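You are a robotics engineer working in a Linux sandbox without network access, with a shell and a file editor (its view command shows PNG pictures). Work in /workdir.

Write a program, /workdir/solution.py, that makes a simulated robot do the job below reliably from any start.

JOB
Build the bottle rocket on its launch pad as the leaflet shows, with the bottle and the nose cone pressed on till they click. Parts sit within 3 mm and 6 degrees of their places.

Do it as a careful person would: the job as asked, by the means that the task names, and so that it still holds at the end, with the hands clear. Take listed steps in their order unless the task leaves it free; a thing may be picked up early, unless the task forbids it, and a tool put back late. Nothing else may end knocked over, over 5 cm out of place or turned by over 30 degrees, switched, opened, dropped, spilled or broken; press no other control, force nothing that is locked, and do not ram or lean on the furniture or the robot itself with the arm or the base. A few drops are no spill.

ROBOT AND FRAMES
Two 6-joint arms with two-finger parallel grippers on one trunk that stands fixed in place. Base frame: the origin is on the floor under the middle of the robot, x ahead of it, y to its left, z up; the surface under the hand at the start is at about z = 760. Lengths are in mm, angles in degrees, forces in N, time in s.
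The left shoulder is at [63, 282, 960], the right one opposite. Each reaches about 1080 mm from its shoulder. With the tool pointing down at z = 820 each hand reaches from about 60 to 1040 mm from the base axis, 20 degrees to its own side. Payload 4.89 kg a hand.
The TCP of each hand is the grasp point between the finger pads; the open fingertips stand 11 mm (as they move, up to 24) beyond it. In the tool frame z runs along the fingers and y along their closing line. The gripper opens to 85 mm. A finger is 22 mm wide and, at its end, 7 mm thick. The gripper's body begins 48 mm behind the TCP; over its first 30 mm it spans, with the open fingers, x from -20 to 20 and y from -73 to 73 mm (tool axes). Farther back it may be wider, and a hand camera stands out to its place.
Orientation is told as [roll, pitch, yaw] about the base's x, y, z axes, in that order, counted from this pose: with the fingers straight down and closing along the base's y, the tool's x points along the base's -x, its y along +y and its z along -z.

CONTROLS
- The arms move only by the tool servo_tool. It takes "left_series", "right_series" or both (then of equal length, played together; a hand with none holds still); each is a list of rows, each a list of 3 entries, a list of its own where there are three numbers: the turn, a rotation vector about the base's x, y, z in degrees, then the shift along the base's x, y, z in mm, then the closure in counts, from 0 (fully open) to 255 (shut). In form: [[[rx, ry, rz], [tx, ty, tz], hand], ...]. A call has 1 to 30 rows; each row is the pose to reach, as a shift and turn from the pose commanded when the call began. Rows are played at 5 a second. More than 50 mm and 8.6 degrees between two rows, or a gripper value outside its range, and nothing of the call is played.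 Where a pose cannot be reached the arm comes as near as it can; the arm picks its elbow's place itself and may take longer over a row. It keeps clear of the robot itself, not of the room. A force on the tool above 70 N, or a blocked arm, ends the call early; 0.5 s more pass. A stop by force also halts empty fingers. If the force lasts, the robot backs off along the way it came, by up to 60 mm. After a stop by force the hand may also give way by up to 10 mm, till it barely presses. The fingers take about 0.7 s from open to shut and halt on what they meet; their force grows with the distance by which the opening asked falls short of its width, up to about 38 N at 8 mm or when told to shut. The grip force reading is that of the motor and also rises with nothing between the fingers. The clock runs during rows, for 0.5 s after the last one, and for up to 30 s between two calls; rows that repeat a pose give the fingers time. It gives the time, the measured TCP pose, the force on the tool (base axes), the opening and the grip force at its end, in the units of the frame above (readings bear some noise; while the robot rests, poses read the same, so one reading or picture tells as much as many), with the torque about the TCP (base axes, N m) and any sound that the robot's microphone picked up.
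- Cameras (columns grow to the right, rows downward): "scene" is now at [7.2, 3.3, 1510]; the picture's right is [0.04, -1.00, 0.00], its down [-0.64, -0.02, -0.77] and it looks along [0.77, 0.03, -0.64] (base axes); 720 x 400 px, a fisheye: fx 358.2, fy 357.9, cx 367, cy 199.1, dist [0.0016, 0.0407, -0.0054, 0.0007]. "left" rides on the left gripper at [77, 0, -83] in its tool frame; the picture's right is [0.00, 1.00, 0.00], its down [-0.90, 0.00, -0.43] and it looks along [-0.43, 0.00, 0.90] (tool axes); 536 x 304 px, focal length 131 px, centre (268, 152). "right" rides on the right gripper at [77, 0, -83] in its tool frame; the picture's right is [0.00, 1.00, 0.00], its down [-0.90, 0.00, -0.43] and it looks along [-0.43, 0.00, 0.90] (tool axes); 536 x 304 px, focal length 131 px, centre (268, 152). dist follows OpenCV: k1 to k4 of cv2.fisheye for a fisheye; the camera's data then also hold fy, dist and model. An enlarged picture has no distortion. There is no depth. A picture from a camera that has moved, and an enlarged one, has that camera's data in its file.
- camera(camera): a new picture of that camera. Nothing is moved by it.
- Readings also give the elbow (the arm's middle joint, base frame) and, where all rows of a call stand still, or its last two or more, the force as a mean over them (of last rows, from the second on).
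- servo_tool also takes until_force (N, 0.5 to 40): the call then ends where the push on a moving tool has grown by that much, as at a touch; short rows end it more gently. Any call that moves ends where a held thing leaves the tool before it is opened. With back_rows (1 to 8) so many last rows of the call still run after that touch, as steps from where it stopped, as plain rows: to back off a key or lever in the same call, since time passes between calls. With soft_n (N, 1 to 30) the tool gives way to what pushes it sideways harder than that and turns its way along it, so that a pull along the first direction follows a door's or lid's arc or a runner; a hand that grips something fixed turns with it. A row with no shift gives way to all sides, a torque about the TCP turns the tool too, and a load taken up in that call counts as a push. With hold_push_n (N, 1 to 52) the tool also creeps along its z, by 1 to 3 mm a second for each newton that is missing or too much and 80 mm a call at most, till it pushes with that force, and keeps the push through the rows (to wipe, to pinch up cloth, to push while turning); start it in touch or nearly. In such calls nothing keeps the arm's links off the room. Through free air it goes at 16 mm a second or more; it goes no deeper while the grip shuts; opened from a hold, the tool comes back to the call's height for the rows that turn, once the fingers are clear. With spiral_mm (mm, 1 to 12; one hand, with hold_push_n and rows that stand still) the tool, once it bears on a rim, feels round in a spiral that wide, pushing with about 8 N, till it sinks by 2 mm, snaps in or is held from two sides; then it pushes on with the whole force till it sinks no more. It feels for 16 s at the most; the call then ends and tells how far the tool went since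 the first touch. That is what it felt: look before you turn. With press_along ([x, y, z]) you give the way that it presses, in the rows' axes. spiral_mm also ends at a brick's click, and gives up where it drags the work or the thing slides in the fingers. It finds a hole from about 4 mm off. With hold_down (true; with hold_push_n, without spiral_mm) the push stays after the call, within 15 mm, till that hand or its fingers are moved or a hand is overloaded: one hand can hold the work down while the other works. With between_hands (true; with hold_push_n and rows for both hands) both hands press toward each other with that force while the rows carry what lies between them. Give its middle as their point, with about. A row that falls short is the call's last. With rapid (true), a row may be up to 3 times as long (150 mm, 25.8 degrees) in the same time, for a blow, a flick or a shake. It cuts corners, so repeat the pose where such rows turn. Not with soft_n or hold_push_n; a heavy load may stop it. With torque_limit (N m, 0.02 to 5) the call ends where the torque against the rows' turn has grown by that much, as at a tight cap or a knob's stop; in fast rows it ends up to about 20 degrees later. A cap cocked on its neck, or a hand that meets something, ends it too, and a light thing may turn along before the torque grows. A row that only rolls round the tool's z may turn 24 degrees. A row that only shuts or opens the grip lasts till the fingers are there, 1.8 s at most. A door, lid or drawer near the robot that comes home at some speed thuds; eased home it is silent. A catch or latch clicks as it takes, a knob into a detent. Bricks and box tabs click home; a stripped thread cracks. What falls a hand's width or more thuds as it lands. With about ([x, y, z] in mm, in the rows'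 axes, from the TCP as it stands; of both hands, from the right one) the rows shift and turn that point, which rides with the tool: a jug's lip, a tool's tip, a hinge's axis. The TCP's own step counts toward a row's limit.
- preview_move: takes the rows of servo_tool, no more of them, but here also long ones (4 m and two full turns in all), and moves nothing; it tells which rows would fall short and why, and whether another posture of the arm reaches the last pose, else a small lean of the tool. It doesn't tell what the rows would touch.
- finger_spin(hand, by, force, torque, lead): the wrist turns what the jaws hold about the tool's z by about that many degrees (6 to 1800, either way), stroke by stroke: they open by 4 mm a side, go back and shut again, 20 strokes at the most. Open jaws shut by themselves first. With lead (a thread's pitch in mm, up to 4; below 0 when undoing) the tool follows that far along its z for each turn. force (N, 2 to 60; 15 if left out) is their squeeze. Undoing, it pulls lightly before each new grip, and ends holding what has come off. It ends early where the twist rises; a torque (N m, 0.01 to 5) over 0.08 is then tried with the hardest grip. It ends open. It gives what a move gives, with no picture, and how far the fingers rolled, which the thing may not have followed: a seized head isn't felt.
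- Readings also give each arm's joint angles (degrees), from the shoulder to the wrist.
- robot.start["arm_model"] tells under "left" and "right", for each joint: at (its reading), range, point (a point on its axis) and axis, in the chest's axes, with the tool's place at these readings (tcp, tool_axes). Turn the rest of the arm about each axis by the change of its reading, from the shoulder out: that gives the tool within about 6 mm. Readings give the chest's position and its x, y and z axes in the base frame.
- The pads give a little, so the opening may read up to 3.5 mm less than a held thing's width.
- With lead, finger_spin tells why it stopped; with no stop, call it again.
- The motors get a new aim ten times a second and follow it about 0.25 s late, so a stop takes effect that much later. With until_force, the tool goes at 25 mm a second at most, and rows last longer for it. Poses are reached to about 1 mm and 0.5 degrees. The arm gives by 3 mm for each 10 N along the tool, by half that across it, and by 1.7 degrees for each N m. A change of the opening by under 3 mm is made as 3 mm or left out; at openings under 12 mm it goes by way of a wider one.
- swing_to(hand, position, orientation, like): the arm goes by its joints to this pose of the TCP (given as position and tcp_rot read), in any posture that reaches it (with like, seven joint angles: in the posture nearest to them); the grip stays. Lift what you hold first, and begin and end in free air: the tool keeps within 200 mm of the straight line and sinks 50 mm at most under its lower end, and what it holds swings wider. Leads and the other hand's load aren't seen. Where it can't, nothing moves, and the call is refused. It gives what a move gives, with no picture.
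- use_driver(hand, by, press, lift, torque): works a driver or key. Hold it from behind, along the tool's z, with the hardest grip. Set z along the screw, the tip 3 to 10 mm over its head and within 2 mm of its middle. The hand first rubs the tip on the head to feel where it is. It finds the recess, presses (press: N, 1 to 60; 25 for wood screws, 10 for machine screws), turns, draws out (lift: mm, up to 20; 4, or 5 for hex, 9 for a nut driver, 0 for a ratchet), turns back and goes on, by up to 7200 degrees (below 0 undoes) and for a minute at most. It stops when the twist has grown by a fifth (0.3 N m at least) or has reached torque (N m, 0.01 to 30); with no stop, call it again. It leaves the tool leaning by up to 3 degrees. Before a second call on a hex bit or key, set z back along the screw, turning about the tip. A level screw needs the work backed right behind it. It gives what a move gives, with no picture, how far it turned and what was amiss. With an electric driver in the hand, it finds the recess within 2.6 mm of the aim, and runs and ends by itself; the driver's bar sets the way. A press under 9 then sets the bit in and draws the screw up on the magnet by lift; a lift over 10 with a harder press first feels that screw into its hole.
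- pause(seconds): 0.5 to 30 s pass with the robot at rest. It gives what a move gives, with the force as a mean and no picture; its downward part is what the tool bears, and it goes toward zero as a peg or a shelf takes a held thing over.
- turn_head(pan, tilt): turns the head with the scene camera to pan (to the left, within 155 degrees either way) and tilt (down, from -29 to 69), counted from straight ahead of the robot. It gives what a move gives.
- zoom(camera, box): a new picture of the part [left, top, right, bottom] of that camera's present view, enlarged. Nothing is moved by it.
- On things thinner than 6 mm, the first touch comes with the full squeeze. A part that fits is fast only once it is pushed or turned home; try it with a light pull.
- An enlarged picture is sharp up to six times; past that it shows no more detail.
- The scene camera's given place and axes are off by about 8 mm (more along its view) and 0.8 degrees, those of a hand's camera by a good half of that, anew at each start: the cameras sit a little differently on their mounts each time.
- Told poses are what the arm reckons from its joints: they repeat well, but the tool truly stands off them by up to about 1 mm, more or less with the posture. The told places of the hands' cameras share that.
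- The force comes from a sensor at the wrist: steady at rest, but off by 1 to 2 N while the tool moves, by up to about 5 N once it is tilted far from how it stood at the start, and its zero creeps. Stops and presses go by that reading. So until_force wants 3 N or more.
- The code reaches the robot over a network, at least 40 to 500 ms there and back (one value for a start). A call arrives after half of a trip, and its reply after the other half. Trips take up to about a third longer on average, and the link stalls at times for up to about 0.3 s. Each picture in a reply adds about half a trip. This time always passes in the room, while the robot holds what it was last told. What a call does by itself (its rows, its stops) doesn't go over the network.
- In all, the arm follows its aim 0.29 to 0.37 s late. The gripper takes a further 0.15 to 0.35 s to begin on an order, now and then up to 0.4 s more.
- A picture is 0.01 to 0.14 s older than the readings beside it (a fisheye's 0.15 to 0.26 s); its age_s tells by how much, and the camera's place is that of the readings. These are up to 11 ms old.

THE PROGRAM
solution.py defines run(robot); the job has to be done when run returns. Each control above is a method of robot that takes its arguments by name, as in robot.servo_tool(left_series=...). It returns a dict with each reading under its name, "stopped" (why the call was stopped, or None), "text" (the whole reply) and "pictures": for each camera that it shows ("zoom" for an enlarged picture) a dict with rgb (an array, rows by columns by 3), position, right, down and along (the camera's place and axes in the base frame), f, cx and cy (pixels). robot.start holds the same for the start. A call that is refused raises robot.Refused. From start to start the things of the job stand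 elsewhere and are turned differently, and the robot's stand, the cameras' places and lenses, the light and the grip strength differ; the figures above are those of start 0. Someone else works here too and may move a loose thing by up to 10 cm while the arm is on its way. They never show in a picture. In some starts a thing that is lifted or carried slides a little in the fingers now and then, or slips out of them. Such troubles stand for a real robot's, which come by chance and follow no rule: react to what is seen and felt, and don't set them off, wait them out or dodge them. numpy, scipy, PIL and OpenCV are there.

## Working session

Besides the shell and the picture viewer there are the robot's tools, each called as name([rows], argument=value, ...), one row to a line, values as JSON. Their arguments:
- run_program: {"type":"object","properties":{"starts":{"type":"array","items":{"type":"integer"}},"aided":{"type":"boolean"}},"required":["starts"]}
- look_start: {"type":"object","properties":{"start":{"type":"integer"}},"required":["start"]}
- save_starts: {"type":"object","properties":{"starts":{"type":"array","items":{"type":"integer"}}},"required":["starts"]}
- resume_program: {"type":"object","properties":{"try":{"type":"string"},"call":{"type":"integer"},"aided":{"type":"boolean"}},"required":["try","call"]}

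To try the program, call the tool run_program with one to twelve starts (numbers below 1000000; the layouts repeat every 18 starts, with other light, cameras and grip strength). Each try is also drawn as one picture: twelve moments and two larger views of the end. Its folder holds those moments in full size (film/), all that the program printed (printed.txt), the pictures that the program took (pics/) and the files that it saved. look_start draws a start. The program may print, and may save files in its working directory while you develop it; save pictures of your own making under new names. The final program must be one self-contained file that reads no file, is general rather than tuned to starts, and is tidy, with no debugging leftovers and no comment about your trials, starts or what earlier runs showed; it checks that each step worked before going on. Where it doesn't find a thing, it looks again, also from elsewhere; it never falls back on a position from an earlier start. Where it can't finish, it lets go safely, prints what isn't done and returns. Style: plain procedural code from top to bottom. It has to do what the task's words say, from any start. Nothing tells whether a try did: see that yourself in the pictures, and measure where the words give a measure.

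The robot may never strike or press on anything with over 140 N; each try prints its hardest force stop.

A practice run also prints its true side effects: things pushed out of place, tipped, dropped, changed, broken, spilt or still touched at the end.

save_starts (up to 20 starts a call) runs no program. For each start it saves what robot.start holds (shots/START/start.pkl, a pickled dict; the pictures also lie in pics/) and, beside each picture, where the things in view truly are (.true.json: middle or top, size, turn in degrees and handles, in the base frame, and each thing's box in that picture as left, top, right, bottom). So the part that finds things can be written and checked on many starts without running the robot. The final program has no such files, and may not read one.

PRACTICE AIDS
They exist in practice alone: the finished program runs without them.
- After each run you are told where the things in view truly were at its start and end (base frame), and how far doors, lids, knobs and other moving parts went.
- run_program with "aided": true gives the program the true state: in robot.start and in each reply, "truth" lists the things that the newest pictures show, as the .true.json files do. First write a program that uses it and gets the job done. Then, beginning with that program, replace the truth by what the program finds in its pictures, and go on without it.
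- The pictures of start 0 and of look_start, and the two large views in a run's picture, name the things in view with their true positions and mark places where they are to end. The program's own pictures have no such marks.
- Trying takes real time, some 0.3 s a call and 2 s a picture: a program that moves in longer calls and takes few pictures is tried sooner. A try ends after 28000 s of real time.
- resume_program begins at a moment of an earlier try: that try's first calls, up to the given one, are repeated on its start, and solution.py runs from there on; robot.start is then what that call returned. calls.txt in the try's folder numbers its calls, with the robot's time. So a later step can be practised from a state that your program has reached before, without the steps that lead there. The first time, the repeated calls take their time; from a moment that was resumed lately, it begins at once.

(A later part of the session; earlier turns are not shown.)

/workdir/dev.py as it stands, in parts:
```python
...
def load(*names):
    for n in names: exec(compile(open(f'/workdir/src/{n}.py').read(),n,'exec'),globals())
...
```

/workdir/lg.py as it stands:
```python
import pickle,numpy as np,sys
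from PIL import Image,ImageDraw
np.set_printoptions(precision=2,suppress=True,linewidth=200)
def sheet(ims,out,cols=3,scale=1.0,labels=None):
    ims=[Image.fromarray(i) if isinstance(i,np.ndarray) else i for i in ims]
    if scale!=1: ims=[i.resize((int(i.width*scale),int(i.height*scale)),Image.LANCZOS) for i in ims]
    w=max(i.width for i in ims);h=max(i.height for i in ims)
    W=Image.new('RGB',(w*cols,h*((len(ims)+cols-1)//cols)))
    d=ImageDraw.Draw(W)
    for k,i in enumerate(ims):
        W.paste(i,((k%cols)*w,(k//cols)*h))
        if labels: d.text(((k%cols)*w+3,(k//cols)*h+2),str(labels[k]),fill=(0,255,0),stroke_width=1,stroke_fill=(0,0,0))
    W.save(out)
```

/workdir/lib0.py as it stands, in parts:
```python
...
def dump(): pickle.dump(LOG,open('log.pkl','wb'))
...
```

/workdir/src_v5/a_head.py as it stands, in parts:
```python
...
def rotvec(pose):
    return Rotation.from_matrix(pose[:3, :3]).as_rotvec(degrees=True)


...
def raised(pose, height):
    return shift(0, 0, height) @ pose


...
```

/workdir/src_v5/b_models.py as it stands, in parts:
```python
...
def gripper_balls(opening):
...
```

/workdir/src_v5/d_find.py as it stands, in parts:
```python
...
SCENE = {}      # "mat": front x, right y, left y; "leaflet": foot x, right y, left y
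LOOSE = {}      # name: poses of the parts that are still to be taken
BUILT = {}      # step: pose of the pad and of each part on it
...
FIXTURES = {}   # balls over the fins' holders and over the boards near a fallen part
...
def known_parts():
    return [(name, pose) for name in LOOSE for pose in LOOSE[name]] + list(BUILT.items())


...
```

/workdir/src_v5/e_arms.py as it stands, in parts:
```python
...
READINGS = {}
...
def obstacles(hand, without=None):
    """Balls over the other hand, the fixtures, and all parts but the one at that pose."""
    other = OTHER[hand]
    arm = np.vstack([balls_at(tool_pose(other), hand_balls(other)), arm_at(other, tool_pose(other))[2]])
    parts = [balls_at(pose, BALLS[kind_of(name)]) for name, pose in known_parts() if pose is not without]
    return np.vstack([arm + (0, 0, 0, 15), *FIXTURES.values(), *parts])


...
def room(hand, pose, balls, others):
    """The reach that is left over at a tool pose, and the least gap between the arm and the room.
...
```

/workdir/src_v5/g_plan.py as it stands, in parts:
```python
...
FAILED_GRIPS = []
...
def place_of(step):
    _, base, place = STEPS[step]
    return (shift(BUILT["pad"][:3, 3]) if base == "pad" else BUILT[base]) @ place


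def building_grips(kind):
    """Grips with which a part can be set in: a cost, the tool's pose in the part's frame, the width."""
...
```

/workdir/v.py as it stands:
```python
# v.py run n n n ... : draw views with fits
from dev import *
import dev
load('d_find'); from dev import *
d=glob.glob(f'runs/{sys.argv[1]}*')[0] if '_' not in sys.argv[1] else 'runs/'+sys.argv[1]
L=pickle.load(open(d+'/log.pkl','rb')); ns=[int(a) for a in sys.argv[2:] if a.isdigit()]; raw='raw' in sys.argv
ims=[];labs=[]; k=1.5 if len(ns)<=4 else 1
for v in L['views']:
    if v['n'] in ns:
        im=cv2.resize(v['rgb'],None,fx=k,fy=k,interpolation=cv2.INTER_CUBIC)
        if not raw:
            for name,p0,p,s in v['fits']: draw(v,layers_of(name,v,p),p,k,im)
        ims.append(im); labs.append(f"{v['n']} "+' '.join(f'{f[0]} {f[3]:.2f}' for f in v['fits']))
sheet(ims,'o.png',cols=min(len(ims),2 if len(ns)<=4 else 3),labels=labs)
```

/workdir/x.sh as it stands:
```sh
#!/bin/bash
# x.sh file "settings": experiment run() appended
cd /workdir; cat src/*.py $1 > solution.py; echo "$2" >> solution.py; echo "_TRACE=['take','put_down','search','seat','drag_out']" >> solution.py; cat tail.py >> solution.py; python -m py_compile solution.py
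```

View /workdir/o.png

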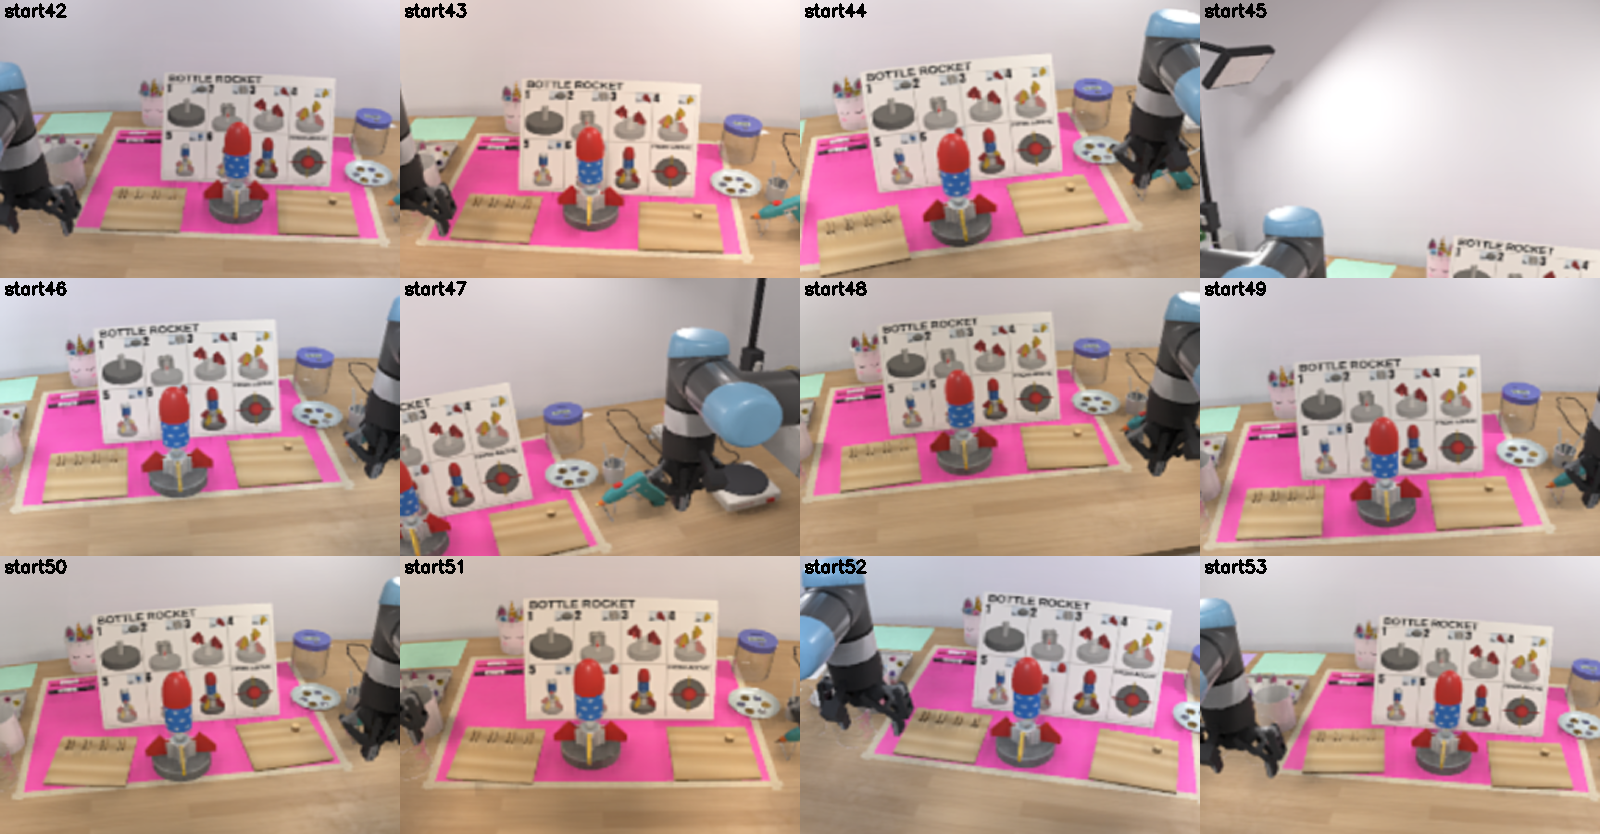

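run_program(starts=[54,55,56,57,58,59,60,61,62,63,64,65])

```text
start 54: the program ran to its end; ended at 415 s after 241 calls; force stops 0; side effects: none; picture: runs/038_start54/film.png
truly, at the start (base frame, mm): launch pad middle [871.0, 57.0, 802.0], turned -82.0 degrees; fin collar middle [811.0, 206.0, 791.0], turned 140.0 degrees; rocket fin middle [881.0, 324.0, 800.0], turned 5.0 degrees; rocket fin middle [884.0, 284.0, 800.0], turned 5.0 degrees; rocket fin middle [888.0, 244.0, 800.0], turned 5.0 degrees; rocket fin middle [891.0, 204.0, 800.0], turned 5.0 degrees; rocket bottle middle [839.0, -219.0, 794.0], turned 4.0 degrees; nose cone middle [828.0, -117.0, 805.0], turned -90.0 degrees; glue gun switch middle [865.0, -366.0, 846.0], turned to -12.0 degrees (shut -12.0, open 12.0); rocket second parts board middle [860.0, -155.0, 772.0], turned -90.0 degrees; hot glue stick middle [865.0, -436.0, 865.0], turned 0.0 degrees; short bottle sleeve middle [825.0, 455.0, 804.0], turned -90.0 degrees; hot glue gun middle [865.0, -396.0, 815.0], turned 90.0 degrees; rocket first parts board middle [845.0, 260.0, 770.0], turned -85.0 degrees
truly, at the end (base frame, mm): launch pad middle [871.0, 57.0, 802.0], turned -82.0 degrees; fin collar middle [872.0, 57.0, 812.0], turned 89.0 degrees; rocket fin middle [873.0, 104.0, 824.0], turned 89.0 degrees; rocket fin middle [824.0, 58.0, 824.0], turned 179.0 degrees; rocket fin middle [870.0, 9.0, 824.0], turned -91.0 degrees; rocket fin middle [919.0, 55.0, 824.0], turned -1.0 degrees; rocket bottle middle [872.0, 57.0, 892.0], turned -133.0 degrees; nose cone middle [872.0, 57.0, 979.0], turned -76.0 degrees; glue gun switch middle [865.0, -366.0, 846.0], turned to -12.0 degrees (shut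 -12.0, open 12.0); short bottle sleeve middle [825.0, 455.0, 804.0], turned -90.0 degrees; hot glue stick middle [865.0, -436.0, 865.0], turned 0.0 degrees; hot glue gun middle [865.0, -396.0, 815.0], turned 90.0 degrees; rocket first parts board middle [845.0, 260.0, 770.0], turned -85.0 degrees; tall bottle sleeve middle [825.0, 585.0, 817.0], turned -90.0 degrees; rocket second parts board middle [860.0, -155.0, 772.0], turned -90.0 degrees
truly, parts that move: glue gun switch turns from -12 (shut) to 12 (open) degrees: -12 at the start, -12 to -12 on the way, -12 at the end; glue gun trigger slides from 0 (shut) to 10 (open) mm: -0 at the start, -0 to -0 on the way, -0 at the end
The rocket is built.

start 55: the program ran to its end; ended at 423 s after 249 calls; force stops 0; side effects: none; picture: runs/038_start55/film.png
truly, at the start (base frame, mm): launch pad middle [853.0, 47.0, 802.0], turned -85.0 degrees; fin collar middle [818.0, 245.0, 791.0], turned -88.0 degrees; rocket fin middle [901.0, 308.0, 800.0], turned 2.0 degrees; rocket fin middle [902.0, 268.0, 800.0], turned 2.0 degrees; rocket fin middle [904.0, 228.0, 800.0], turned 2.0 degrees; rocket fin middle [905.0, 189.0, 800.0], turned 2.0 degrees; rocket bottle middle [859.0, -209.0, 794.0], turned 50.0 degrees; nose cone middle [828.0, -117.0, 805.0], turned -90.0 degrees; glue gun switch middle [865.0, -366.0, 846.0], turned to -12.0 degrees (shut -12.0, open 12.0); rocket second parts board middle [860.0, -155.0, 772.0], turned -90.0 degrees; hot glue stick middle [865.0, -436.0, 865.0], turned 0.0 degrees; hot glue gun middle [865.0, -396.0, 815.0], turned 90.0 degrees; short bottle sleeve middle [825.0, 455.0, 804.0], turned -90.0 degrees; rocket first parts board middle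 [861.0, 247.0, 770.0], turned -88.0 degrees
truly, at the end (base frame, mm): launch pad middle [853.0, 47.0, 802.0], turned -85.0 degrees; fin collar middle [853.0, 47.0, 812.0], turned -90.0 degrees; rocket fin middle [853.0, 95.0, 824.0], turned 90.0 degrees; rocket fin middle [805.0, 47.0, 824.0], turned 180.0 degrees; rocket fin middle [853.0, -1.0, 824.0], turned -90.0 degrees; rocket fin middle [901.0, 47.0, 824.0], turned 0.0 degrees; rocket bottle middle [853.0, 47.0, 892.0], turned -135.0 degrees; nose cone middle [853.0, 47.0, 979.0], turned -87.0 degrees; glue gun switch middle [865.0, -366.0, 846.0], turned to -12.0 degrees (shut -12.0, open 12.0); short bottle sleeve middle [825.0, 455.0, 804.0], turned -90.0 degrees; hot glue stick middle [865.0, -436.0, 865.0], turned 0.0 degrees; hot glue gun middle [865.0, -396.0, 815.0], turned 90.0 degrees; rocket first parts board middle [861.0, 247.0, 770.0], turned -88.0 degrees; tall bottle sleeve middle [825.0, 585.0, 817.0], turned -90.0 degrees; rocket second parts board middle [860.0, -155.0, 772.0], turned -90.0 degrees
truly, parts that move: glue gun switch turns from -12 (shut) to 12 (open) degrees: -12 at the start, -12 to -12 on the way, -12 at the end; glue gun trigger slides from 0 (shut) to 10 (open) mm: -0 at the start, -0 to -0 on the way, -0 at the end
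The rocket is built.

start 56: the program ran to its end; ended at 443 s after 242 calls; force stops 0; side effects: none; picture: runs/038_start56/film.png
truly, at the start (base frame, mm): launch pad middle [674.0, 75.0, 802.0], turned -98.0 degrees; fin collar middle [662.0, 257.0, 791.0], turned -87.0 degrees; rocket fin middle [744.0, 320.0, 800.0], turned 3.0 degrees; rocket fin middle [746.0, 280.0, 800.0], turned 3.0 degrees; rocket fin middle [748.0, 241.0, 800.0], turned 3.0 degrees; rocket fin middle [749.0, 201.0, 800.0], turned 3.0 degrees; rocket bottle middle [746.0, -86.0, 795.0], turned 152.0 degrees; nose cone middle [680.0, -148.0, 805.0], turned -85.0 degrees; short bottle sleeve middle [675.0, 455.0, 804.0], turned -90.0 degrees; plain bank tube middle [805.0, 460.0, 810.0], turned -90.0 degrees; rocket first parts board middle [705.0, 259.0, 770.0], turned -87.0 degrees; tall bottle sleeve middle [675.0, 585.0, 817.0], turned -90.0 degrees; slotted card lid middle [805.0, 590.0, 767.0], turned -90.0 degrees; glue gun switch middle [715.0, -366.0, 846.0], turned to -12.0 degrees (shut -12.0, open 12.0); rocket second parts board middle [715.0, -183.0, 772.0], turned -85.0 degrees; card ear middle [928.0, 540.0, 783.0], turned -75.0 degrees
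truly, at the end (base frame, mm): launch pad middle [674.0, 75.0, 802.0], turned -98.0 degrees; fin collar middle [673.0, 75.0, 812.0], turned -90.0 degrees; rocket fin middle [673.0, 122.0, 824.0], turned 90.0 degrees; rocket fin middle [626.0, 74.0, 824.0], turned -180.0 degrees; rocket fin middle [674.0, 27.0, 824.0], turned -90.0 degrees; rocket fin middle [721.0, 75.0, 824.0], turned 0.0 degrees; rocket bottle middle [673.0, 75.0, 892.0], turned 154.0 degrees; nose cone middle [673.0, 75.0, 979.0], turned -69.0 degrees; glue gun switch middle [715.0, -366.0, 846.0], turned to -12.0 degrees (shut -12.0, open 12.0); short bottle sleeve middle [675.0, 455.0, 804.0], turned -90.0 degrees; hot glue gun middle [715.0, -396.0, 815.0], turned 90.0 degrees; glue gun trigger middle [715.0, -405.0, 804.0], slid to -0.0 (shut 0.0, open 10.0); rocket first parts board middle [705.0, 259.0, 770.0], turned -87.0 degrees; rocket second parts board middle [715.0, -183.0, 772.0], turned -85.0 degrees; tall bottle sleeve middle [675.0, 585.0, 817.0], turned -90.0 degrees; plain bank tube middle [805.0, 460.0, 810.0], turned -90.0 degrees
truly, parts that move: glue gun switch turns from -12 (shut) to 12 (open) degrees: -12 at the start, -12 to -12 on the way, -12 at the end; glue gun trigger slides from 0 (shut) to 10 (open) mm: -0 at the start, -0 to -0 on the way, -0 at the end
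The rocket is built.

start 57: the program ran to its end; ended at 1357 s after 776 calls; force stops 0; side effects: none; picture: runs/038_start57/film.png
truly, at the start (base frame, mm): launch pad middle [819.0, -22.0, 802.0], turned -83.0 degrees; fin collar middle [772.0, 214.0, 791.0], turned -106.0 degrees; rocket fin middle [852.0, 215.0, 800.0], turned 0.0 degrees; rocket fin middle [852.0, 175.0, 800.0], turned 0.0 degrees; rocket fin middle [852.0, 135.0, 800.0], turned 0.0 degrees; rocket fin middle [852.0, 95.0, 800.0], turned 0.0 degrees; rocket bottle middle [866.0, -199.0, 794.0], turned 144.0 degrees; nose cone middle [776.0, -223.0, 805.0], turned -91.0 degrees; rocket second parts board middle [807.0, -261.0, 772.0], turned -91.0 degrees; short bottle sleeve middle [775.0, 355.0, 804.0], turned -90.0 degrees; glue gun switch middle [815.0, -466.0, 846.0], turned to -12.0 degrees (shut -12.0, open 12.0); hot glue stick middle [815.0, -536.0, 865.0], turned 0.0 degrees; tall bottle sleeve middle [775.0, 485.0, 817.0], turned -90.0 degrees; hot glue gun middle [815.0, -496.0, 815.0], turned 90.0 degrees; rocket first parts board middle [810.0, 155.0, 770.0], turned -90.0 degrees
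truly, at the end (base frame, mm): launch pad middle [819.0, -22.0, 802.0], turned -85.0 degrees; fin collar middle [818.0, -22.0, 812.0], turned -90.0 degrees; rocket fin middle [818.0, 26.0, 824.0], turned 90.0 degrees; rocket fin middle [771.0, -23.0, 824.0], turned -180.0 degrees; rocket fin middle [819.0, -70.0, 824.0], turned -90.0 degrees; rocket fin middle [654.0, 110.0, 791.0], turned 0.0 degrees; rocket bottle middle [866.0, -199.0, 794.0], turned 144.0 degrees; nose cone middle [776.0, -223.0, 805.0], turned -91.0 degrees; short bottle sleeve middle [775.0, 355.0, 804.0], turned -90.0 degrees; tall bottle sleeve middle [775.0, 485.0, 817.0], turned -90.0 degrees; glue gun switch middle [815.0, -466.0, 846.0], turned to -12.0 degrees (shut -12.0, open 12.0); rocket second parts board middle [807.0, -261.0, 772.0], turned -91.0 degrees; hot glue stick middle [815.0, -536.0, 865.0], turned 0.0 degrees; hot glue gun middle [815.0, -496.0, 815.0], turned 90.0 degrees; rocket first parts board middle [810.0, 155.0, 770.0], turned -90.0 degrees; plain bank tube middle [905.0, 360.0, 810.0], turned -90.0 degrees
truly, parts that move: glue gun switch turns from -12 (shut) to 12 (open) degrees: -12 at the start, -12 to -12 on the way, -12 at the end; glue gun trigger slides from 0 (shut) to 10 (open) mm: -0 at the start, -0 to -0 on the way, -0 at the end
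The yellow fin has slipped out of the fingers.
Not done: yellow fin at the back, bottle, cone

start 58: the program ran to its end; ended at 579 s after 295 calls; force stops 0; side effects: none; picture: runs/038_start58/film.png
truly, at the start (base frame, mm): launch pad middle [790.0, 39.0, 802.0], turned -78.0 degrees; fin collar middle [765.0, 229.0, 791.0], turned -83.0 degrees; rocket fin middle [842.0, 299.0, 800.0], turned 7.0 degrees; rocket fin middle [847.0, 260.0, 800.0], turned 7.0 degrees; rocket fin middle [851.0, 220.0, 800.0], turned 7.0 degrees; rocket fin middle [856.0, 180.0, 800.0], turned 7.0 degrees; rocket bottle middle [853.0, -205.0, 842.0], turned -86.0 degrees; nose cone middle [781.0, -130.0, 805.0], turned -86.0 degrees; glue gun switch middle [815.0, -366.0, 846.0], turned to -12.0 degrees (shut -12.0, open 12.0); rocket second parts board middle [816.0, -165.0, 772.0], turned -86.0 degrees; hot glue stick middle [815.0, -436.0, 865.0], turned 0.0 degrees; hot glue gun middle [815.0, -396.0, 815.0], turned 90.0 degrees; glue gun trigger middle [815.0, -405.0, 804.0], slid to -0.0 (shut 0.0, open 10.0); short bottle sleeve middle [775.0, 455.0, 804.0], turned -90.0 degrees; rocket first parts board middle [808.0, 235.0, 770.0], turned -83.0 degrees; hot glue stick middle [927.0, -395.0, 813.0], turned 61.0 degrees
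truly, at the end (base frame, mm): launch pad middle [790.0, 39.0, 802.0], turned -78.0 degrees; fin collar middle [790.0, 39.0, 812.0], turned -90.0 degrees; rocket fin middle [790.0, 87.0, 824.0], turned 90.0 degrees; rocket fin middle [742.0, 39.0, 824.0], turned -180.0 degrees; rocket fin middle [790.0, -9.0, 824.0], turned -90.0 degrees; rocket fin middle [838.0, 39.0, 824.0], turned 0.0 degrees; rocket bottle middle [790.0, 39.0, 892.0], turned -80.0 degrees; nose cone middle [790.0, 39.0, 979.0], turned -71.0 degrees; glue gun switch middle [815.0, -366.0, 846.0], turned to -12.0 degrees (shut -12.0, open 12.0); hot glue stick middle [815.0, -436.0, 865.0], turned 0.0 degrees; short bottle sleeve middle [775.0, 455.0, 804.0], turned -90.0 degrees; hot glue gun middle [815.0, -396.0, 815.0], turned 90.0 degrees; glue gun trigger middle [815.0, -405.0, 804.0], slid to -0.0 (shut 0.0, open 10.0); rocket first parts board middle [808.0, 235.0, 770.0], turned -83.0 degrees; tall bottle sleeve middle [775.0, 585.0, 817.0], turned -90.0 degrees; rocket second parts board middle [816.0, -165.0, 772.0], turned -86.0 degrees
truly, parts that move: glue gun switch turns from -12 (shut) to 12 (open) degrees: -12 at the start, -12 to -12 on the way, -12 at the end; glue gun trigger slides from 0 (shut) to 10 (open) mm: -0 at the start, -0 to -0 on the way, -0 at the end
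The collar has slipped out of the fingers.
The red fin has slipped out of the fingers.
The rocket is built.

start 59: the program ran to its end; ended at 428 s after 241 calls; force stops 0; side effects: none; picture: runs/038_start59/film.png
truly, at the start (base frame, mm): launch pad middle [779.0, 99.0, 802.0], turned -94.0 degrees; fin collar middle [717.0, 305.0, 791.0], turned -90.0 degrees; rocket fin middle [802.0, 365.0, 800.0], turned 0.0 degrees; rocket fin middle [802.0, 325.0, 800.0], turned 0.0 degrees; rocket fin middle [802.0, 285.0, 800.0], turned 0.0 degrees; rocket fin middle [802.0, 245.0, 800.0], turned 0.0 degrees; rocket bottle middle [795.0, -147.0, 842.0], turned -90.0 degrees; nose cone middle [728.0, -67.0, 805.0], turned -90.0 degrees; short bottle sleeve middle [725.0, 505.0, 804.0], turned -90.0 degrees; rocket first parts board middle [760.0, 305.0, 770.0], turned -90.0 degrees; plain bank tube middle [855.0, 510.0, 810.0], turned -90.0 degrees; tall bottle sleeve middle [725.0, 635.0, 817.0], turned -90.0 degrees; rocket second parts board middle [760.0, -105.0, 772.0], turned -90.0 degrees; glue gun switch middle [765.0, -316.0, 846.0], turned to -12.0 degrees (shut -12.0, open 12.0); slotted card lid middle [855.0, 640.0, 767.0], turned -90.0 degrees; hot glue stick middle [765.0, -386.0, 865.0], turned 0.0 degrees
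truly, at the end (base frame, mm): launch pad middle [779.0, 99.0, 802.0], turned -94.0 degrees; fin collar middle [779.0, 99.0, 812.0], turned -90.0 degrees; rocket fin middle [779.0, 147.0, 824.0], turned 90.0 degrees; rocket fin middle [731.0, 99.0, 824.0], turned 180.0 degrees; rocket fin middle [779.0, 51.0, 824.0], turned -90.0 degrees; rocket fin middle [826.0, 99.0, 824.0], turned 0.0 degrees; rocket bottle middle [779.0, 99.0, 892.0], turned -70.0 degrees; nose cone middle [779.0, 99.0, 979.0], turned -75.0 degrees; glue gun switch middle [765.0, -316.0, 846.0], turned to -12.0 degrees (shut -12.0, open 12.0); hot glue gun middle [765.0, -346.0, 815.0], turned 90.0 degrees; short bottle sleeve middle [725.0, 505.0, 804.0], turned -90.0 degrees; rocket first parts board middle [760.0, 305.0, 770.0], turned -90.0 degrees; hot glue stick middle [877.0, -345.0, 813.0], turned 61.0 degrees; rocket second parts board middle [760.0, -105.0, 772.0], turned -90.0 degrees; tall bottle sleeve middle [725.0, 635.0, 817.0], turned -90.0 degrees; hot plate switch middle [669.0, -653.0, 782.0], turned to -12.0 degrees (shut -12.0, open 12.0)
truly, parts that move: glue gun switch turns from -12 (shut) to 12 (open) degrees: -12 at the start, -12 to -12 on the way, -12 at the end; glue gun trigger slides from 0 (shut) to 10 (open) mm: -0 at the start, -0 to -0 on the way, -0 at the end; hot plate switch turns from -12 (shut) to 12 (open) degrees: -12 at the start, -12 to -12 on the way, -12 at the end
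The rocket is built.

start 60: the program ran to its end; ended at 483 s after 280 calls; force stops 0; side effects: none; picture: runs/038_start60/film.png
truly, at the start (base frame, mm): launch pad middle [867.0, 30.0, 802.0], turned -84.0 degrees; fin collar middle [811.0, 176.0, 791.0], turned 139.0 degrees; rocket fin middle [891.0, 301.0, 800.0], turned 1.0 degrees; rocket fin middle [892.0, 262.0, 800.0], turned 1.0 degrees; rocket fin middle [894.0, 182.0, 800.0], turned 1.0 degrees; rocket bottle middle [830.0, -212.0, 794.0], turned 81.0 degrees; nose cone middle [828.0, -117.0, 805.0], turned -90.0 degrees; short bottle sleeve middle [825.0, 455.0, 804.0], turned -90.0 degrees; tall bottle sleeve middle [825.0, 585.0, 817.0], turned -90.0 degrees; plain bank tube middle [955.0, 460.0, 810.0], turned -90.0 degrees; rocket first parts board middle [851.0, 240.0, 770.0], turned -89.0 degrees; slotted card lid middle [955.0, 590.0, 767.0], turned -90.0 degrees; cardboard disc middle [825.0, 715.0, 761.0], turned -90.0 degrees
truly, at the end (base frame, mm): launch pad middle [868.0, 31.0, 802.0], turned -86.0 degrees; fin collar middle [868.0, 31.0, 812.0], turned -178.0 degrees; rocket fin middle [867.0, 79.0, 824.0], turned 92.0 degrees; rocket fin middle [820.0, 30.0, 824.0], turned -178.0 degrees; rocket fin middle [870.0, -17.0, 824.0], turned -88.0 degrees; rocket fin middle [916.0, 32.0, 824.0], turned 2.0 degrees; rocket bottle middle [868.0, 31.0, 892.0], turned -132.0 degrees; nose cone middle [868.0, 31.0, 979.0], turned -89.0 degrees; short bottle sleeve middle [825.0, 455.0, 804.0], turned -90.0 degrees; hot glue gun middle [865.0, -396.0, 815.0], turned 90.0 degrees; rocket first parts board middle [851.0, 240.0, 770.0], turned -89.0 degrees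; tall bottle sleeve middle [825.0, 585.0, 817.0], turned -90.0 degrees; rocket second parts board middle [860.0, -155.0, 772.0], turned -90.0 degrees
truly, parts that move: glue gun trigger slides from 0 (shut) to 10 (open) mm: -0 at the start, -0 to -0 on the way, -0 at the end; glue gun switch turns from -12 (shut) to 12 (open) degrees: -12 at the start, -12 to -12 on the way, -12 at the end
The rocket is built.

start 61: the program ran to its end; ended at 425 s after 237 calls; force stops 0; side effects: none; picture: runs/038_start61/film.png
truly, at the start (base frame, mm): launch pad middle [841.0, 86.0, 802.0], turned -91.0 degrees; fin collar middle [770.0, 368.0, 791.0], turned -174.0 degrees; rocket fin middle [853.0, 357.0, 800.0], turned -1.0 degrees; rocket fin middle [853.0, 317.0, 800.0], turned -1.0 degrees; rocket fin middle [852.0, 277.0, 800.0], turned -1.0 degrees; rocket fin middle [852.0, 237.0, 800.0], turned -1.0 degrees; rocket bottle middle [749.0, -160.0, 794.0], turned -143.0 degrees; nose cone middle [775.0, -73.0, 805.0], turned -90.0 degrees; short bottle sleeve middle [775.0, 505.0, 804.0], turned -90.0 degrees; rocket first parts board middle [811.0, 298.0, 770.0], turned -91.0 degrees; rocket second parts board middle [807.0, -110.0, 772.0], turned -90.0 degrees; tall bottle sleeve middle [775.0, 635.0, 817.0], turned -90.0 degrees; glue gun switch middle [815.0, -316.0, 846.0], turned to -12.0 degrees (shut -12.0, open 12.0); plain bank tube middle [905.0, 510.0, 810.0], turned -90.0 degrees; hot glue stick middle [815.0, -386.0, 865.0], turned 0.0 degrees; hot glue gun middle [815.0, -346.0, 815.0], turned 90.0 degrees
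truly, at the end (base frame, mm): launch pad middle [841.0, 86.0, 802.0], turned -91.0 degrees; fin collar middle [841.0, 86.0, 812.0], turned -179.0 degrees; rocket fin middle [840.0, 134.0, 824.0], turned 91.0 degrees; rocket fin middle [794.0, 85.0, 824.0], turned -179.0 degrees; rocket fin middle [842.0, 39.0, 824.0], turned -89.0 degrees; rocket fin middle [889.0, 87.0, 824.0], turned 1.0 degrees; rocket bottle middle [841.0, 86.0, 892.0], turned -133.0 degrees; nose cone middle [841.0, 86.0, 979.0], turned -74.0 degrees; hot glue stick middle [815.0, -386.0, 865.0], turned 0.0 degrees; glue gun switch middle [815.0, -316.0, 846.0], turned to -12.0 degrees (shut -12.0, open 12.0); hot glue gun middle [815.0, -346.0, 815.0], turned 90.0 degrees; glue gun trigger middle [815.0, -355.0, 804.0], slid to -0.0 (shut 0.0, open 10.0); short bottle sleeve middle [775.0, 505.0, 804.0], turned -90.0 degrees; rocket first parts board middle [811.0, 298.0, 770.0], turned -91.0 degrees; rocket second parts board middle [807.0, -110.0, 772.0], turned -90.0 degrees; hot plate switch middle [719.0, -653.0, 782.0], turned to -12.0 degrees (shut -12.0, open 12.0)
truly, parts that move: glue gun switch turns from -12 (shut) to 12 (open) degrees: -12 at the start, -12 to -12 on the way, -12 at the end; glue gun trigger slides from 0 (shut) to 10 (open) mm: -0 at the start, -0 to -0 on the way, -0 at the end; hot plate switch turns from -12 (shut) to 12 (open) degrees: -12 at the start, -12 to -12 on the way, -12 at the end
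The rocket is built.

start 62: the program ran to its end; ended at 424 s after 237 calls; force stops 0; side effects: none; picture: runs/038_start62/film.png
truly, at the start (base frame, mm): launch pad middle [679.0, -49.0, 802.0], turned -90.0 degrees; fin collar middle [828.0, 198.0, 782.0], turned 2.0 degrees; rocket fin middle [709.0, 222.0, 800.0], turned 6.0 degrees; rocket fin middle [714.0, 182.0, 800.0], turned 6.0 degrees; rocket fin middle [718.0, 143.0, 800.0], turned 6.0 degrees; rocket fin middle [722.0, 103.0, 800.0], turned 6.0 degrees; rocket bottle middle [707.0, -317.0, 794.0], turned 49.0 degrees; nose cone middle [678.0, -217.0, 805.0], turned -89.0 degrees; short bottle sleeve middle [675.0, 355.0, 804.0], turned -90.0 degrees; rocket first parts board middle [674.0, 158.0, 770.0], turned -84.0 degrees; rocket second parts board middle [711.0, -254.0, 772.0], turned -89.0 degrees; glue gun switch middle [715.0, -466.0, 846.0], turned to -12.0 degrees (shut -12.0, open 12.0); tall bottle sleeve middle [675.0, 485.0, 817.0], turned -90.0 degrees; plain bank tube middle [805.0, 360.0, 810.0], turned -90.0 degrees; hot glue stick middle [715.0, -536.0, 865.0], turned 0.0 degrees; leaflet middle [920.0, -90.0, 893.0], turned -90.0 degrees
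truly, at the end (base frame, mm): launch pad middle [679.0, -49.0, 802.0], turned -90.0 degrees; fin collar middle [679.0, -49.0, 812.0], turned -1.0 degrees; rocket fin middle [680.0, -1.0, 824.0], turned 89.0 degrees; rocket fin middle [631.0, -48.0, 824.0], turned 179.0 degrees; rocket fin middle [678.0, -96.0, 824.0], turned -91.0 degrees; rocket fin middle [727.0, -49.0, 824.0], turned -1.0 degrees; rocket bottle middle [679.0, -49.0, 892.0], turned -135.0 degrees; nose cone middle [679.0, -49.0, 979.0], turned -74.0 degrees; short bottle sleeve middle [675.0, 355.0, 804.0], turned -90.0 degrees; glue gun switch middle [715.0, -466.0, 846.0], turned to -12.0 degrees (shut -12.0, open 12.0); tall bottle sleeve middle [675.0, 485.0, 817.0], turned -90.0 degrees; rocket second parts board middle [711.0, -254.0, 772.0], turned -89.0 degrees; hot glue stick middle [715.0, -536.0, 865.0], turned 0.0 degrees; hot glue gun middle [715.0, -496.0, 815.0], turned 90.0 degrees; glue gun trigger middle [715.0, -505.0, 804.0], slid to -0.0 (shut 0.0, open 10.0); rocket first parts board middle [674.0, 158.0, 770.0], turned -84.0 degrees
truly, parts that move: glue gun switch turns from -12 (shut) to 12 (open) degrees: -12 at the start, -12 to -12 on the way, -12 at the end; glue gun trigger slides from 0 (shut) to 10 (open) mm: -0 at the start, -0 to -0 on the way, -0 at the end
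The rocket is built.

start 63: the program ran to its end; ended at 411 s after 245 calls; force stops 0; side effects: none; picture: runs/038_start63/film.png
truly, at the start (base frame, mm): launch pad middle [810.0, 50.0, 802.0], turned -90.0 degrees; fin collar middle [765.0, 187.0, 791.0], turned -59.0 degrees; rocket fin middle [850.0, 329.0, 800.0], turned -1.0 degrees; rocket fin middle [849.0, 289.0, 800.0], turned -1.0 degrees; rocket fin middle [848.0, 249.0, 800.0], turned -1.0 degrees; rocket fin middle [847.0, 209.0, 800.0], turned -1.0 degrees; rocket bottle middle [857.0, -105.0, 794.0], turned -119.0 degrees; nose cone middle [778.0, -117.0, 805.0], turned -90.0 degrees; short bottle sleeve middle [775.0, 455.0, 804.0], turned -90.0 degrees; tall bottle sleeve middle [775.0, 585.0, 817.0], turned -90.0 degrees; rocket first parts board middle [807.0, 270.0, 770.0], turned -91.0 degrees; plain bank tube middle [905.0, 460.0, 810.0], turned -90.0 degrees; rocket second parts board middle [810.0, -155.0, 772.0], turned -90.0 degrees; glue gun switch middle [815.0, -366.0, 846.0], turned to -12.0 degrees (shut -12.0, open 12.0); hot glue gun middle [815.0, -396.0, 815.0], turned 90.0 degrees; slotted card lid middle [905.0, 590.0, 767.0], turned -90.0 degrees
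truly, at the end (base frame, mm): launch pad middle [810.0, 50.0, 802.0], turned -90.0 degrees; fin collar middle [811.0, 50.0, 812.0], turned -89.0 degrees; rocket fin middle [810.0, 98.0, 824.0], turned 91.0 degrees; rocket fin middle [763.0, 49.0, 824.0], turned -179.0 degrees; rocket fin middle [811.0, 2.0, 824.0], turned -89.0 degrees; rocket fin middle [858.0, 50.0, 824.0], turned 1.0 degrees; rocket bottle middle [811.0, 50.0, 892.0], turned -141.0 degrees; nose cone middle [811.0, 50.0, 979.0], turned -89.0 degrees; glue gun switch middle [815.0, -366.0, 846.0], turned to -12.0 degrees (shut -12.0, open 12.0); short bottle sleeve middle [775.0, 455.0, 804.0], turned -90.0 degrees; hot glue gun middle [815.0, -396.0, 815.0], turned 90.0 degrees; rocket first parts board middle [807.0, 269.0, 770.0], turned -92.0 degrees; tall bottle sleeve middle [775.0, 585.0, 817.0], turned -90.0 degrees; rocket second parts board middle [810.0, -155.0, 772.0], turned -90.0 degrees
truly, parts that move: glue gun switch turns from -12 (shut) to 12 (open) degrees: -12 at the start, -12 to -12 on the way, -12 at the end; glue gun trigger slides from 0 (shut) to 10 (open) mm: -0 at the start, -0 to -0 on the way, -0 at the end
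The rocket is built.

start 64: the program ran to its end; ended at 418 s after 237 calls; force stops 0; side effects: none; picture: runs/038_start64/film.png
truly, at the start (base frame, mm): launch pad middle [771.0, -43.0, 802.0], turned -97.0 degrees; fin collar middle [767.0, 155.0, 791.0], turned -90.0 degrees; rocket fin middle [852.0, 215.0, 800.0], turned 0.0 degrees; rocket fin middle [852.0, 175.0, 800.0], turned 0.0 degrees; rocket fin middle [852.0, 135.0, 800.0], turned 0.0 degrees; rocket fin middle [852.0, 95.0, 800.0], turned 0.0 degrees; rocket bottle middle [771.0, -316.0, 795.0], turned 132.0 degrees; nose cone middle [778.0, -217.0, 805.0], turned -90.0 degrees; short bottle sleeve middle [775.0, 355.0, 804.0], turned -90.0 degrees; rocket first parts board middle [810.0, 155.0, 770.0], turned -90.0 degrees; tall bottle sleeve middle [775.0, 485.0, 817.0], turned -90.0 degrees; rocket second parts board middle [810.0, -255.0, 772.0], turned -90.0 degrees; plain bank tube middle [905.0, 360.0, 810.0], turned -90.0 degrees; hot glue stick middle [815.0, -536.0, 865.0], turned 0.0 degrees; hot glue gun middle [815.0, -496.0, 815.0], turned 90.0 degrees; slotted card lid middle [905.0, 490.0, 767.0], turned -90.0 degrees
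truly, at the end (base frame, mm): launch pad middle [771.0, -43.0, 802.0], turned -97.0 degrees; fin collar middle [771.0, -42.0, 812.0], turned -92.0 degrees; rocket fin middle [773.0, 5.0, 824.0], turned 88.0 degrees; rocket fin middle [724.0, -41.0, 824.0], turned 178.0 degrees; rocket fin middle [770.0, -90.0, 824.0], turned -92.0 degrees; rocket fin middle [819.0, -44.0, 824.0], turned -2.0 degrees; rocket bottle middle [771.0, -42.0, 892.0], turned 178.0 degrees; nose cone middle [771.0, -42.0, 979.0], turned -77.0 degrees; short bottle sleeve middle [775.0, 355.0, 804.0], turned -90.0 degrees; tall bottle sleeve middle [775.0, 485.0, 817.0], turned -90.0 degrees; glue gun switch middle [815.0, -466.0, 846.0], turned to -12.0 degrees (shut -12.0, open 12.0); rocket second parts board middle [810.0, -255.0, 772.0], turned -90.0 degrees; hot glue gun middle [815.0, -496.0, 815.0], turned 90.0 degrees; rocket first parts board middle [810.0, 156.0, 770.0], turned -90.0 degrees; plain bank tube middle [905.0, 360.0, 810.0], turned -90.0 degrees
truly, parts that move: glue gun switch turns from -12 (shut) to 12 (open) degrees: -12 at the start, -12 to -12 on the way, -12 at the end; glue gun trigger slides from 0 (shut) to 10 (open) mm: -0 at the start, -0 to -0 on the way, -0 at the end
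The rocket is built.

start 65: the program ran to its end; ended at 413 s after 238 calls; force stops 0; side effects: none; picture: runs/038_start65/film.png
truly, at the start (base frame, mm): launch pad middle [789.0, 117.0, 802.0], turned -90.0 degrees; fin collar middle [716.0, 266.0, 791.0], turned 101.0 degrees; rocket fin middle [802.0, 347.0, 800.0], turned 1.0 degrees; rocket fin middle [803.0, 307.0, 800.0], turned 1.0 degrees; rocket fin middle [803.0, 267.0, 800.0], turned 1.0 degrees; rocket fin middle [804.0, 227.0, 800.0], turned 1.0 degrees; rocket bottle middle [802.0, -74.0, 794.0], turned -146.0 degrees; nose cone middle [726.0, -93.0, 805.0], turned -90.0 degrees; short bottle sleeve middle [725.0, 505.0, 804.0], turned -90.0 degrees; tall bottle sleeve middle [725.0, 635.0, 817.0], turned -90.0 degrees; rocket second parts board middle [758.0, -131.0, 772.0], turned -90.0 degrees; plain bank tube middle [855.0, 510.0, 810.0], turned -90.0 degrees; glue gun switch middle [765.0, -316.0, 846.0], turned to -12.0 degrees (shut -12.0, open 12.0); rocket first parts board middle [761.0, 286.0, 770.0], turned -89.0 degrees; hot glue stick middle [765.0, -386.0, 865.0], turned 0.0 degrees
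truly, at the end (base frame, mm): launch pad middle [789.0, 117.0, 802.0], turned -90.0 degrees; fin collar middle [790.0, 117.0, 812.0], turned 90.0 degrees; rocket fin middle [790.0, 165.0, 824.0], turned 90.0 degrees; rocket fin middle [742.0, 117.0, 824.0], turned -180.0 degrees; rocket fin middle [790.0, 69.0, 824.0], turned -90.0 degrees; rocket fin middle [837.0, 117.0, 824.0], turned 0.0 degrees; rocket bottle middle [790.0, 117.0, 892.0], turned -121.0 degrees; nose cone middle [790.0, 117.0, 979.0], turned -74.0 degrees; glue gun switch middle [765.0, -316.0, 846.0], turned to -12.0 degrees (shut -12.0, open 12.0); hot glue gun middle [765.0, -346.0, 815.0], turned 90.0 degrees; short bottle sleeve middle [725.0, 505.0, 804.0], turned -90.0 degrees; rocket first parts board middle [761.0, 286.0, 770.0], turned -89.0 degrees; rocket second parts board middle [758.0, -131.0, 772.0], turned -90.0 degrees; hot glue stick middle [877.0, -345.0, 813.0], turned 61.0 degrees; tall bottle sleeve middle [725.0, 635.0, 817.0], turned -90.0 degrees; hot plate switch middle [669.0, -653.0, 782.0], turned to -12.0 degrees (shut -12.0, open 12.0)
truly, parts that move: glue gun switch turns from -12 (shut) to 12 (open) degrees: -12 at the start, -12 to -12 on the way, -12 at the end; glue gun trigger slides from 0 (shut) to 10 (open) mm: -0 at the start, -0 to -0 on the way, -0 at the end; hot plate switch turns from -12 (shut) to 12 (open) degrees: -12 at the start, -12 to -12 on the way, -12 at the end
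The rocket is built.
```

```bash
cd /workdir; python - <<'EOF'
import glob,json,numpy as np
d='runs/038_start57'
out=[]
for f in sorted(glob.glob(d+'/pics/*_zoom.json')):
    n=int(f[-13:-10]); j=json.load(open(f))
    if 135<n<330: out.append(f"{n}:{','.join(str(int(x)) for x in j['position'])}")
print(' '.join(out))
EOF
```

```text
138:793,235,974 140:793,124,974 142:788,150,974 145:789,40,975 149:771,175,947 153:771,175,900 162:661,-175,993 163:851,-21,1004 164:661,-175,993 165:851,-21,1004 167:850,-21,970 168:661,-175,993 169:850,-21,970 174:851,-21,923 177:852,-20,992 178:661,-175,993 184:774,96,947 187:775,95,900 194:576,109,940 202:534,109,1098 203:534,109,1098 205:708,23,1097 207:578,149,975 210:607,43,974 214:660,109,958 217:636,109,915 224:636,108,966 232:541,111,1097 233:541,111,1097 235:708,23,1098 237:578,152,973 239:608,44,974 244:659,111,957 247:636,109,916 253:635,110,965 261:541,110,1098 262:541,109,1098 264:708,23,1097 266:579,150,974 268:606,44,974 273:660,109,957 276:636,110,915 282:636,110,966 290:541,111,1097 291:541,111,1097 293:585,164,975 295:585,54,973 300:660,110,958 303:636,109,916 309:636,110,966 317:541,110,1098 318:541,110,1098 320:708,23,1097 322:579,151,974 324:609,44,975 328:660,110,957
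```

View /workdir/runs/038_start57/film.png

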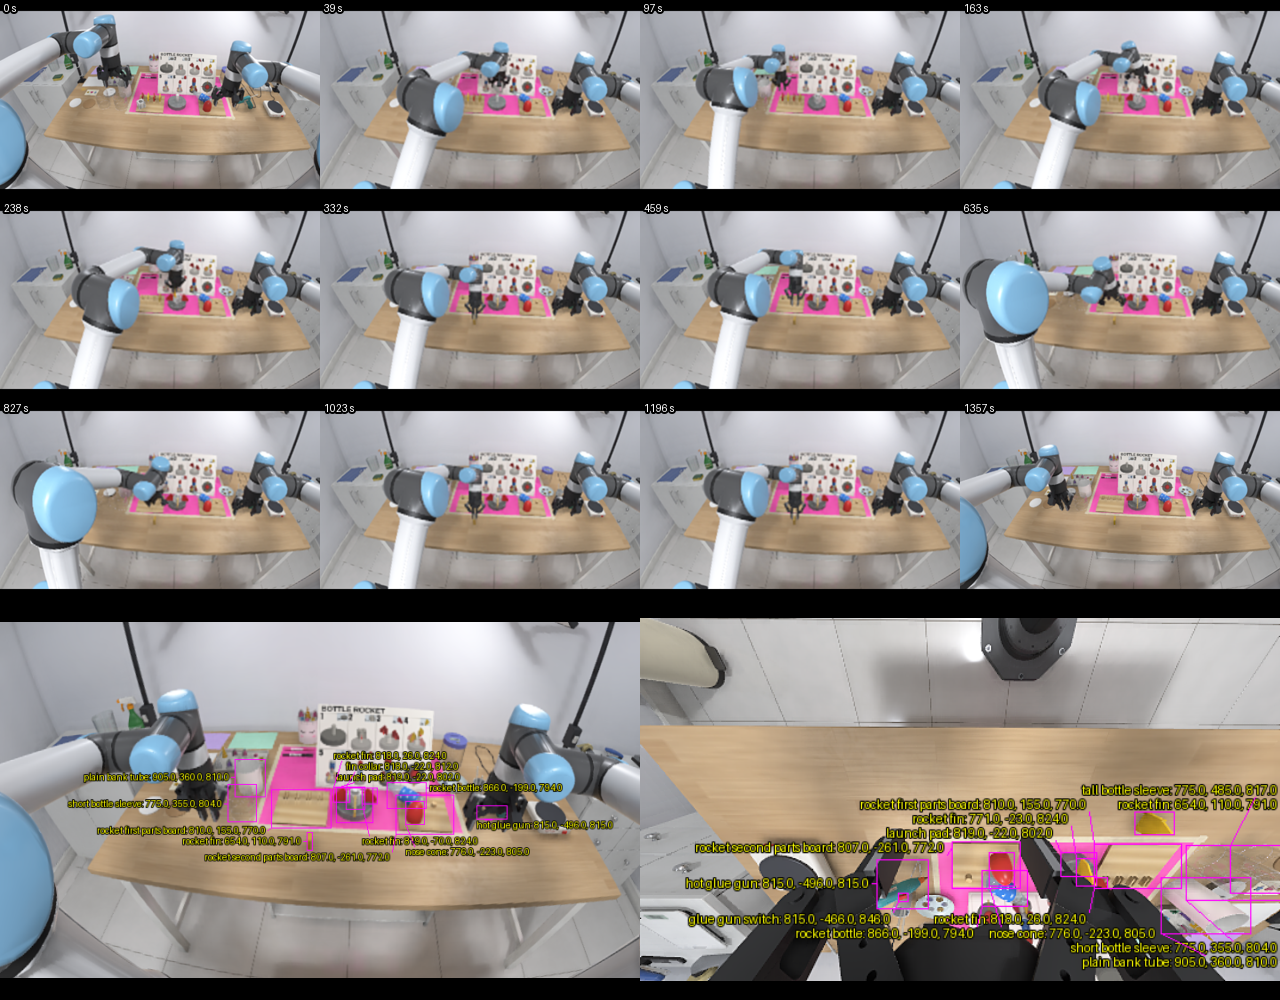

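```bash
cd /workdir; cat > x5.py <<'EOF'


_carry_out = carry_out
_put_down = put_down
_S = {'n': 0}
def put_down(robot, hand):
    _S['n'] += 1
    _put_down(robot, hand)
    if _S['n'] >= 4: raise robot.Refused('enough')
_ps = plan_step
def plan_step(hand, step):
    r = _ps(hand, step)
    if r is None:
        import pickle
        pickle.dump(dict(SCENE=SCENE, LOOSE=LOOSE, BUILT=BUILT, FIXTURES=FIXTURES, FAILED=FAILED_GRIPS, R={k: v for k, v in READINGS.items() if k != 'pictures'}), open('state.pkl', 'wb'))
    return r
EOF
./x.sh x5.py ""
```

```text
(no output)
```

run_program(starts=[57], aided=true)

```text
start 57: the program ran to its end; ended at 417 s after 247 calls; force stops 0; side effects: none; picture: runs/039_start57/film.png
truly, at the start (base frame, mm): launch pad middle [819.0, -22.0, 802.0], turned -83.0 degrees; fin collar middle [772.0, 214.0, 791.0], turned -106.0 degrees; rocket fin middle [852.0, 215.0, 800.0], turned 0.0 degrees; rocket fin middle [852.0, 175.0, 800.0], turned 0.0 degrees; rocket fin middle [852.0, 135.0, 800.0], turned 0.0 degrees; rocket fin middle [852.0, 95.0, 800.0], turned 0.0 degrees; rocket bottle middle [866.0, -199.0, 794.0], turned 144.0 degrees; nose cone middle [776.0, -223.0, 805.0], turned -91.0 degrees; rocket second parts board middle [807.0, -261.0, 772.0], turned -91.0 degrees; short bottle sleeve middle [775.0, 355.0, 804.0], turned -90.0 degrees; glue gun switch middle [815.0, -466.0, 846.0], turned to -12.0 degrees (shut -12.0, open 12.0); hot glue stick middle [815.0, -536.0, 865.0], turned 0.0 degrees; tall bottle sleeve middle [775.0, 485.0, 817.0], turned -90.0 degrees; hot glue gun middle [815.0, -496.0, 815.0], turned 90.0 degrees; rocket first parts board middle [810.0, 155.0,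 770.0], turned -90.0 degrees
truly, at the end (base frame, mm): launch pad middle [819.0, -22.0, 802.0], turned -83.0 degrees; fin collar middle [819.0, -21.0, 812.0], turned -90.0 degrees; rocket fin middle [818.0, 26.0, 824.0], turned 90.0 degrees; rocket fin middle [654.0, 110.0, 791.0], turned 0.0 degrees; rocket fin middle [819.0, -69.0, 824.0], turned -90.0 degrees; rocket fin middle [771.0, -22.0, 824.0], turned -180.0 degrees; rocket bottle middle [866.0, -199.0, 794.0], turned 144.0 degrees; nose cone middle [776.0, -223.0, 805.0], turned -91.0 degrees; short bottle sleeve middle [775.0, 355.0, 804.0], turned -90.0 degrees; tall bottle sleeve middle [775.0, 485.0, 817.0], turned -90.0 degrees; glue gun switch middle [815.0, -466.0, 846.0], turned to -12.0 degrees (shut -12.0, open 12.0); rocket second parts board middle [807.0, -261.0, 772.0], turned -91.0 degrees; hot glue stick middle [815.0, -536.0, 865.0], turned 0.0 degrees; hot glue gun middle [815.0, -496.0, 815.0], turned 90.0 degrees; rocket first parts board middle [810.0, 155.0, 770.0], turned -90.0 degrees; plain bank tube middle [905.0, 360.0, 810.0], turned -90.0 degrees
truly, parts that move: glue gun switch turns from -12 (shut) to 12 (open) degrees: -12 at the start, -12 to -12 on the way, -12 at the end; glue gun trigger slides from 0 (shut) to 10 (open) mm: -0 at the start, -0 to -0 on the way, -0 at the end
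                                                                                                                                                                                                                                                                                                                                                                                                                                                                                                                                                                                                                                                                                                                                                                                                                                                                                                                                                                                                                                                                                                                                                                                                                                                                                                                                                                                                                                                                                                                                                                                                                                                                                                                                                                                                                                                                                                                                                                                                                                                                                                                                                                                                                                                                                                                                                                                                                                                                                                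                                  END ['yellow fin in front'] 247 red3#68 red4#97 yel5#163 yel8#217
```

```bash
cd /workdir; cat > t24.py <<'EOF'
from dev import *
import dev
load('d_find','e_arms','f_look','g_plan','h_handle','i_build'); from dev import *
S=pickle.load(open('state.pkl','rb'))
SCENE.update(S['SCENE']);LOOSE.update(S['LOOSE']);BUILT.update(S['BUILT']);FIXTURES.update(S['FIXTURES']);FAILED_GRIPS.extend(S['FAILED']);READINGS.update(S['R'])
print(SCENE); 
for n,p in known_parts(): print(n,p[:3,3].round(1),rotvec(p).round(1))
step='yellow fin at the back'
for c,g,w in building_grips('fin'):
    t=place_of(step)@g
    print(g[:3,3],[np.round(room('left',p,gripper_balls(w+6),obstacles('left')),1) for p in (t,raised(t,70))])
EOF
python t24.py; grep -l "" runs/0{28,35,37,38}_start{21,39,57}/printed.txt 2>/dev/null; python v.py 039_start57 8 10 raw; ls runs/039_start57/pics | head -20 | tr '\n' ' '
```

```text
runs/028_start21/printed.txt
runs/035_start39/printed.txt
runs/038_start57/printed.txt
000_left.json 000_left.png 000_right.json 000_right.png 000_scene.json 000_scene.png 002_zoom.json 002_zoom.png 004_zoom.json 004_zoom.png 005_zoom.json 005_zoom.png 006_zoom.json 006_zoom.png 009_zoom.json 009_zoom.png 011_zoom.json 011_zoom.png 012_zoom.json 012_zoom.png Traceback (most recent call last):
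  File "/workdir/t24.py", line 4, in <module>
    S=pickle.load(open('state.pkl','rb'))
                  ~~~~^^^^^^^^^^^^^^^^^^
FileNotFoundError: [Errno 2] No such file or directory: 'state.pkl'
```

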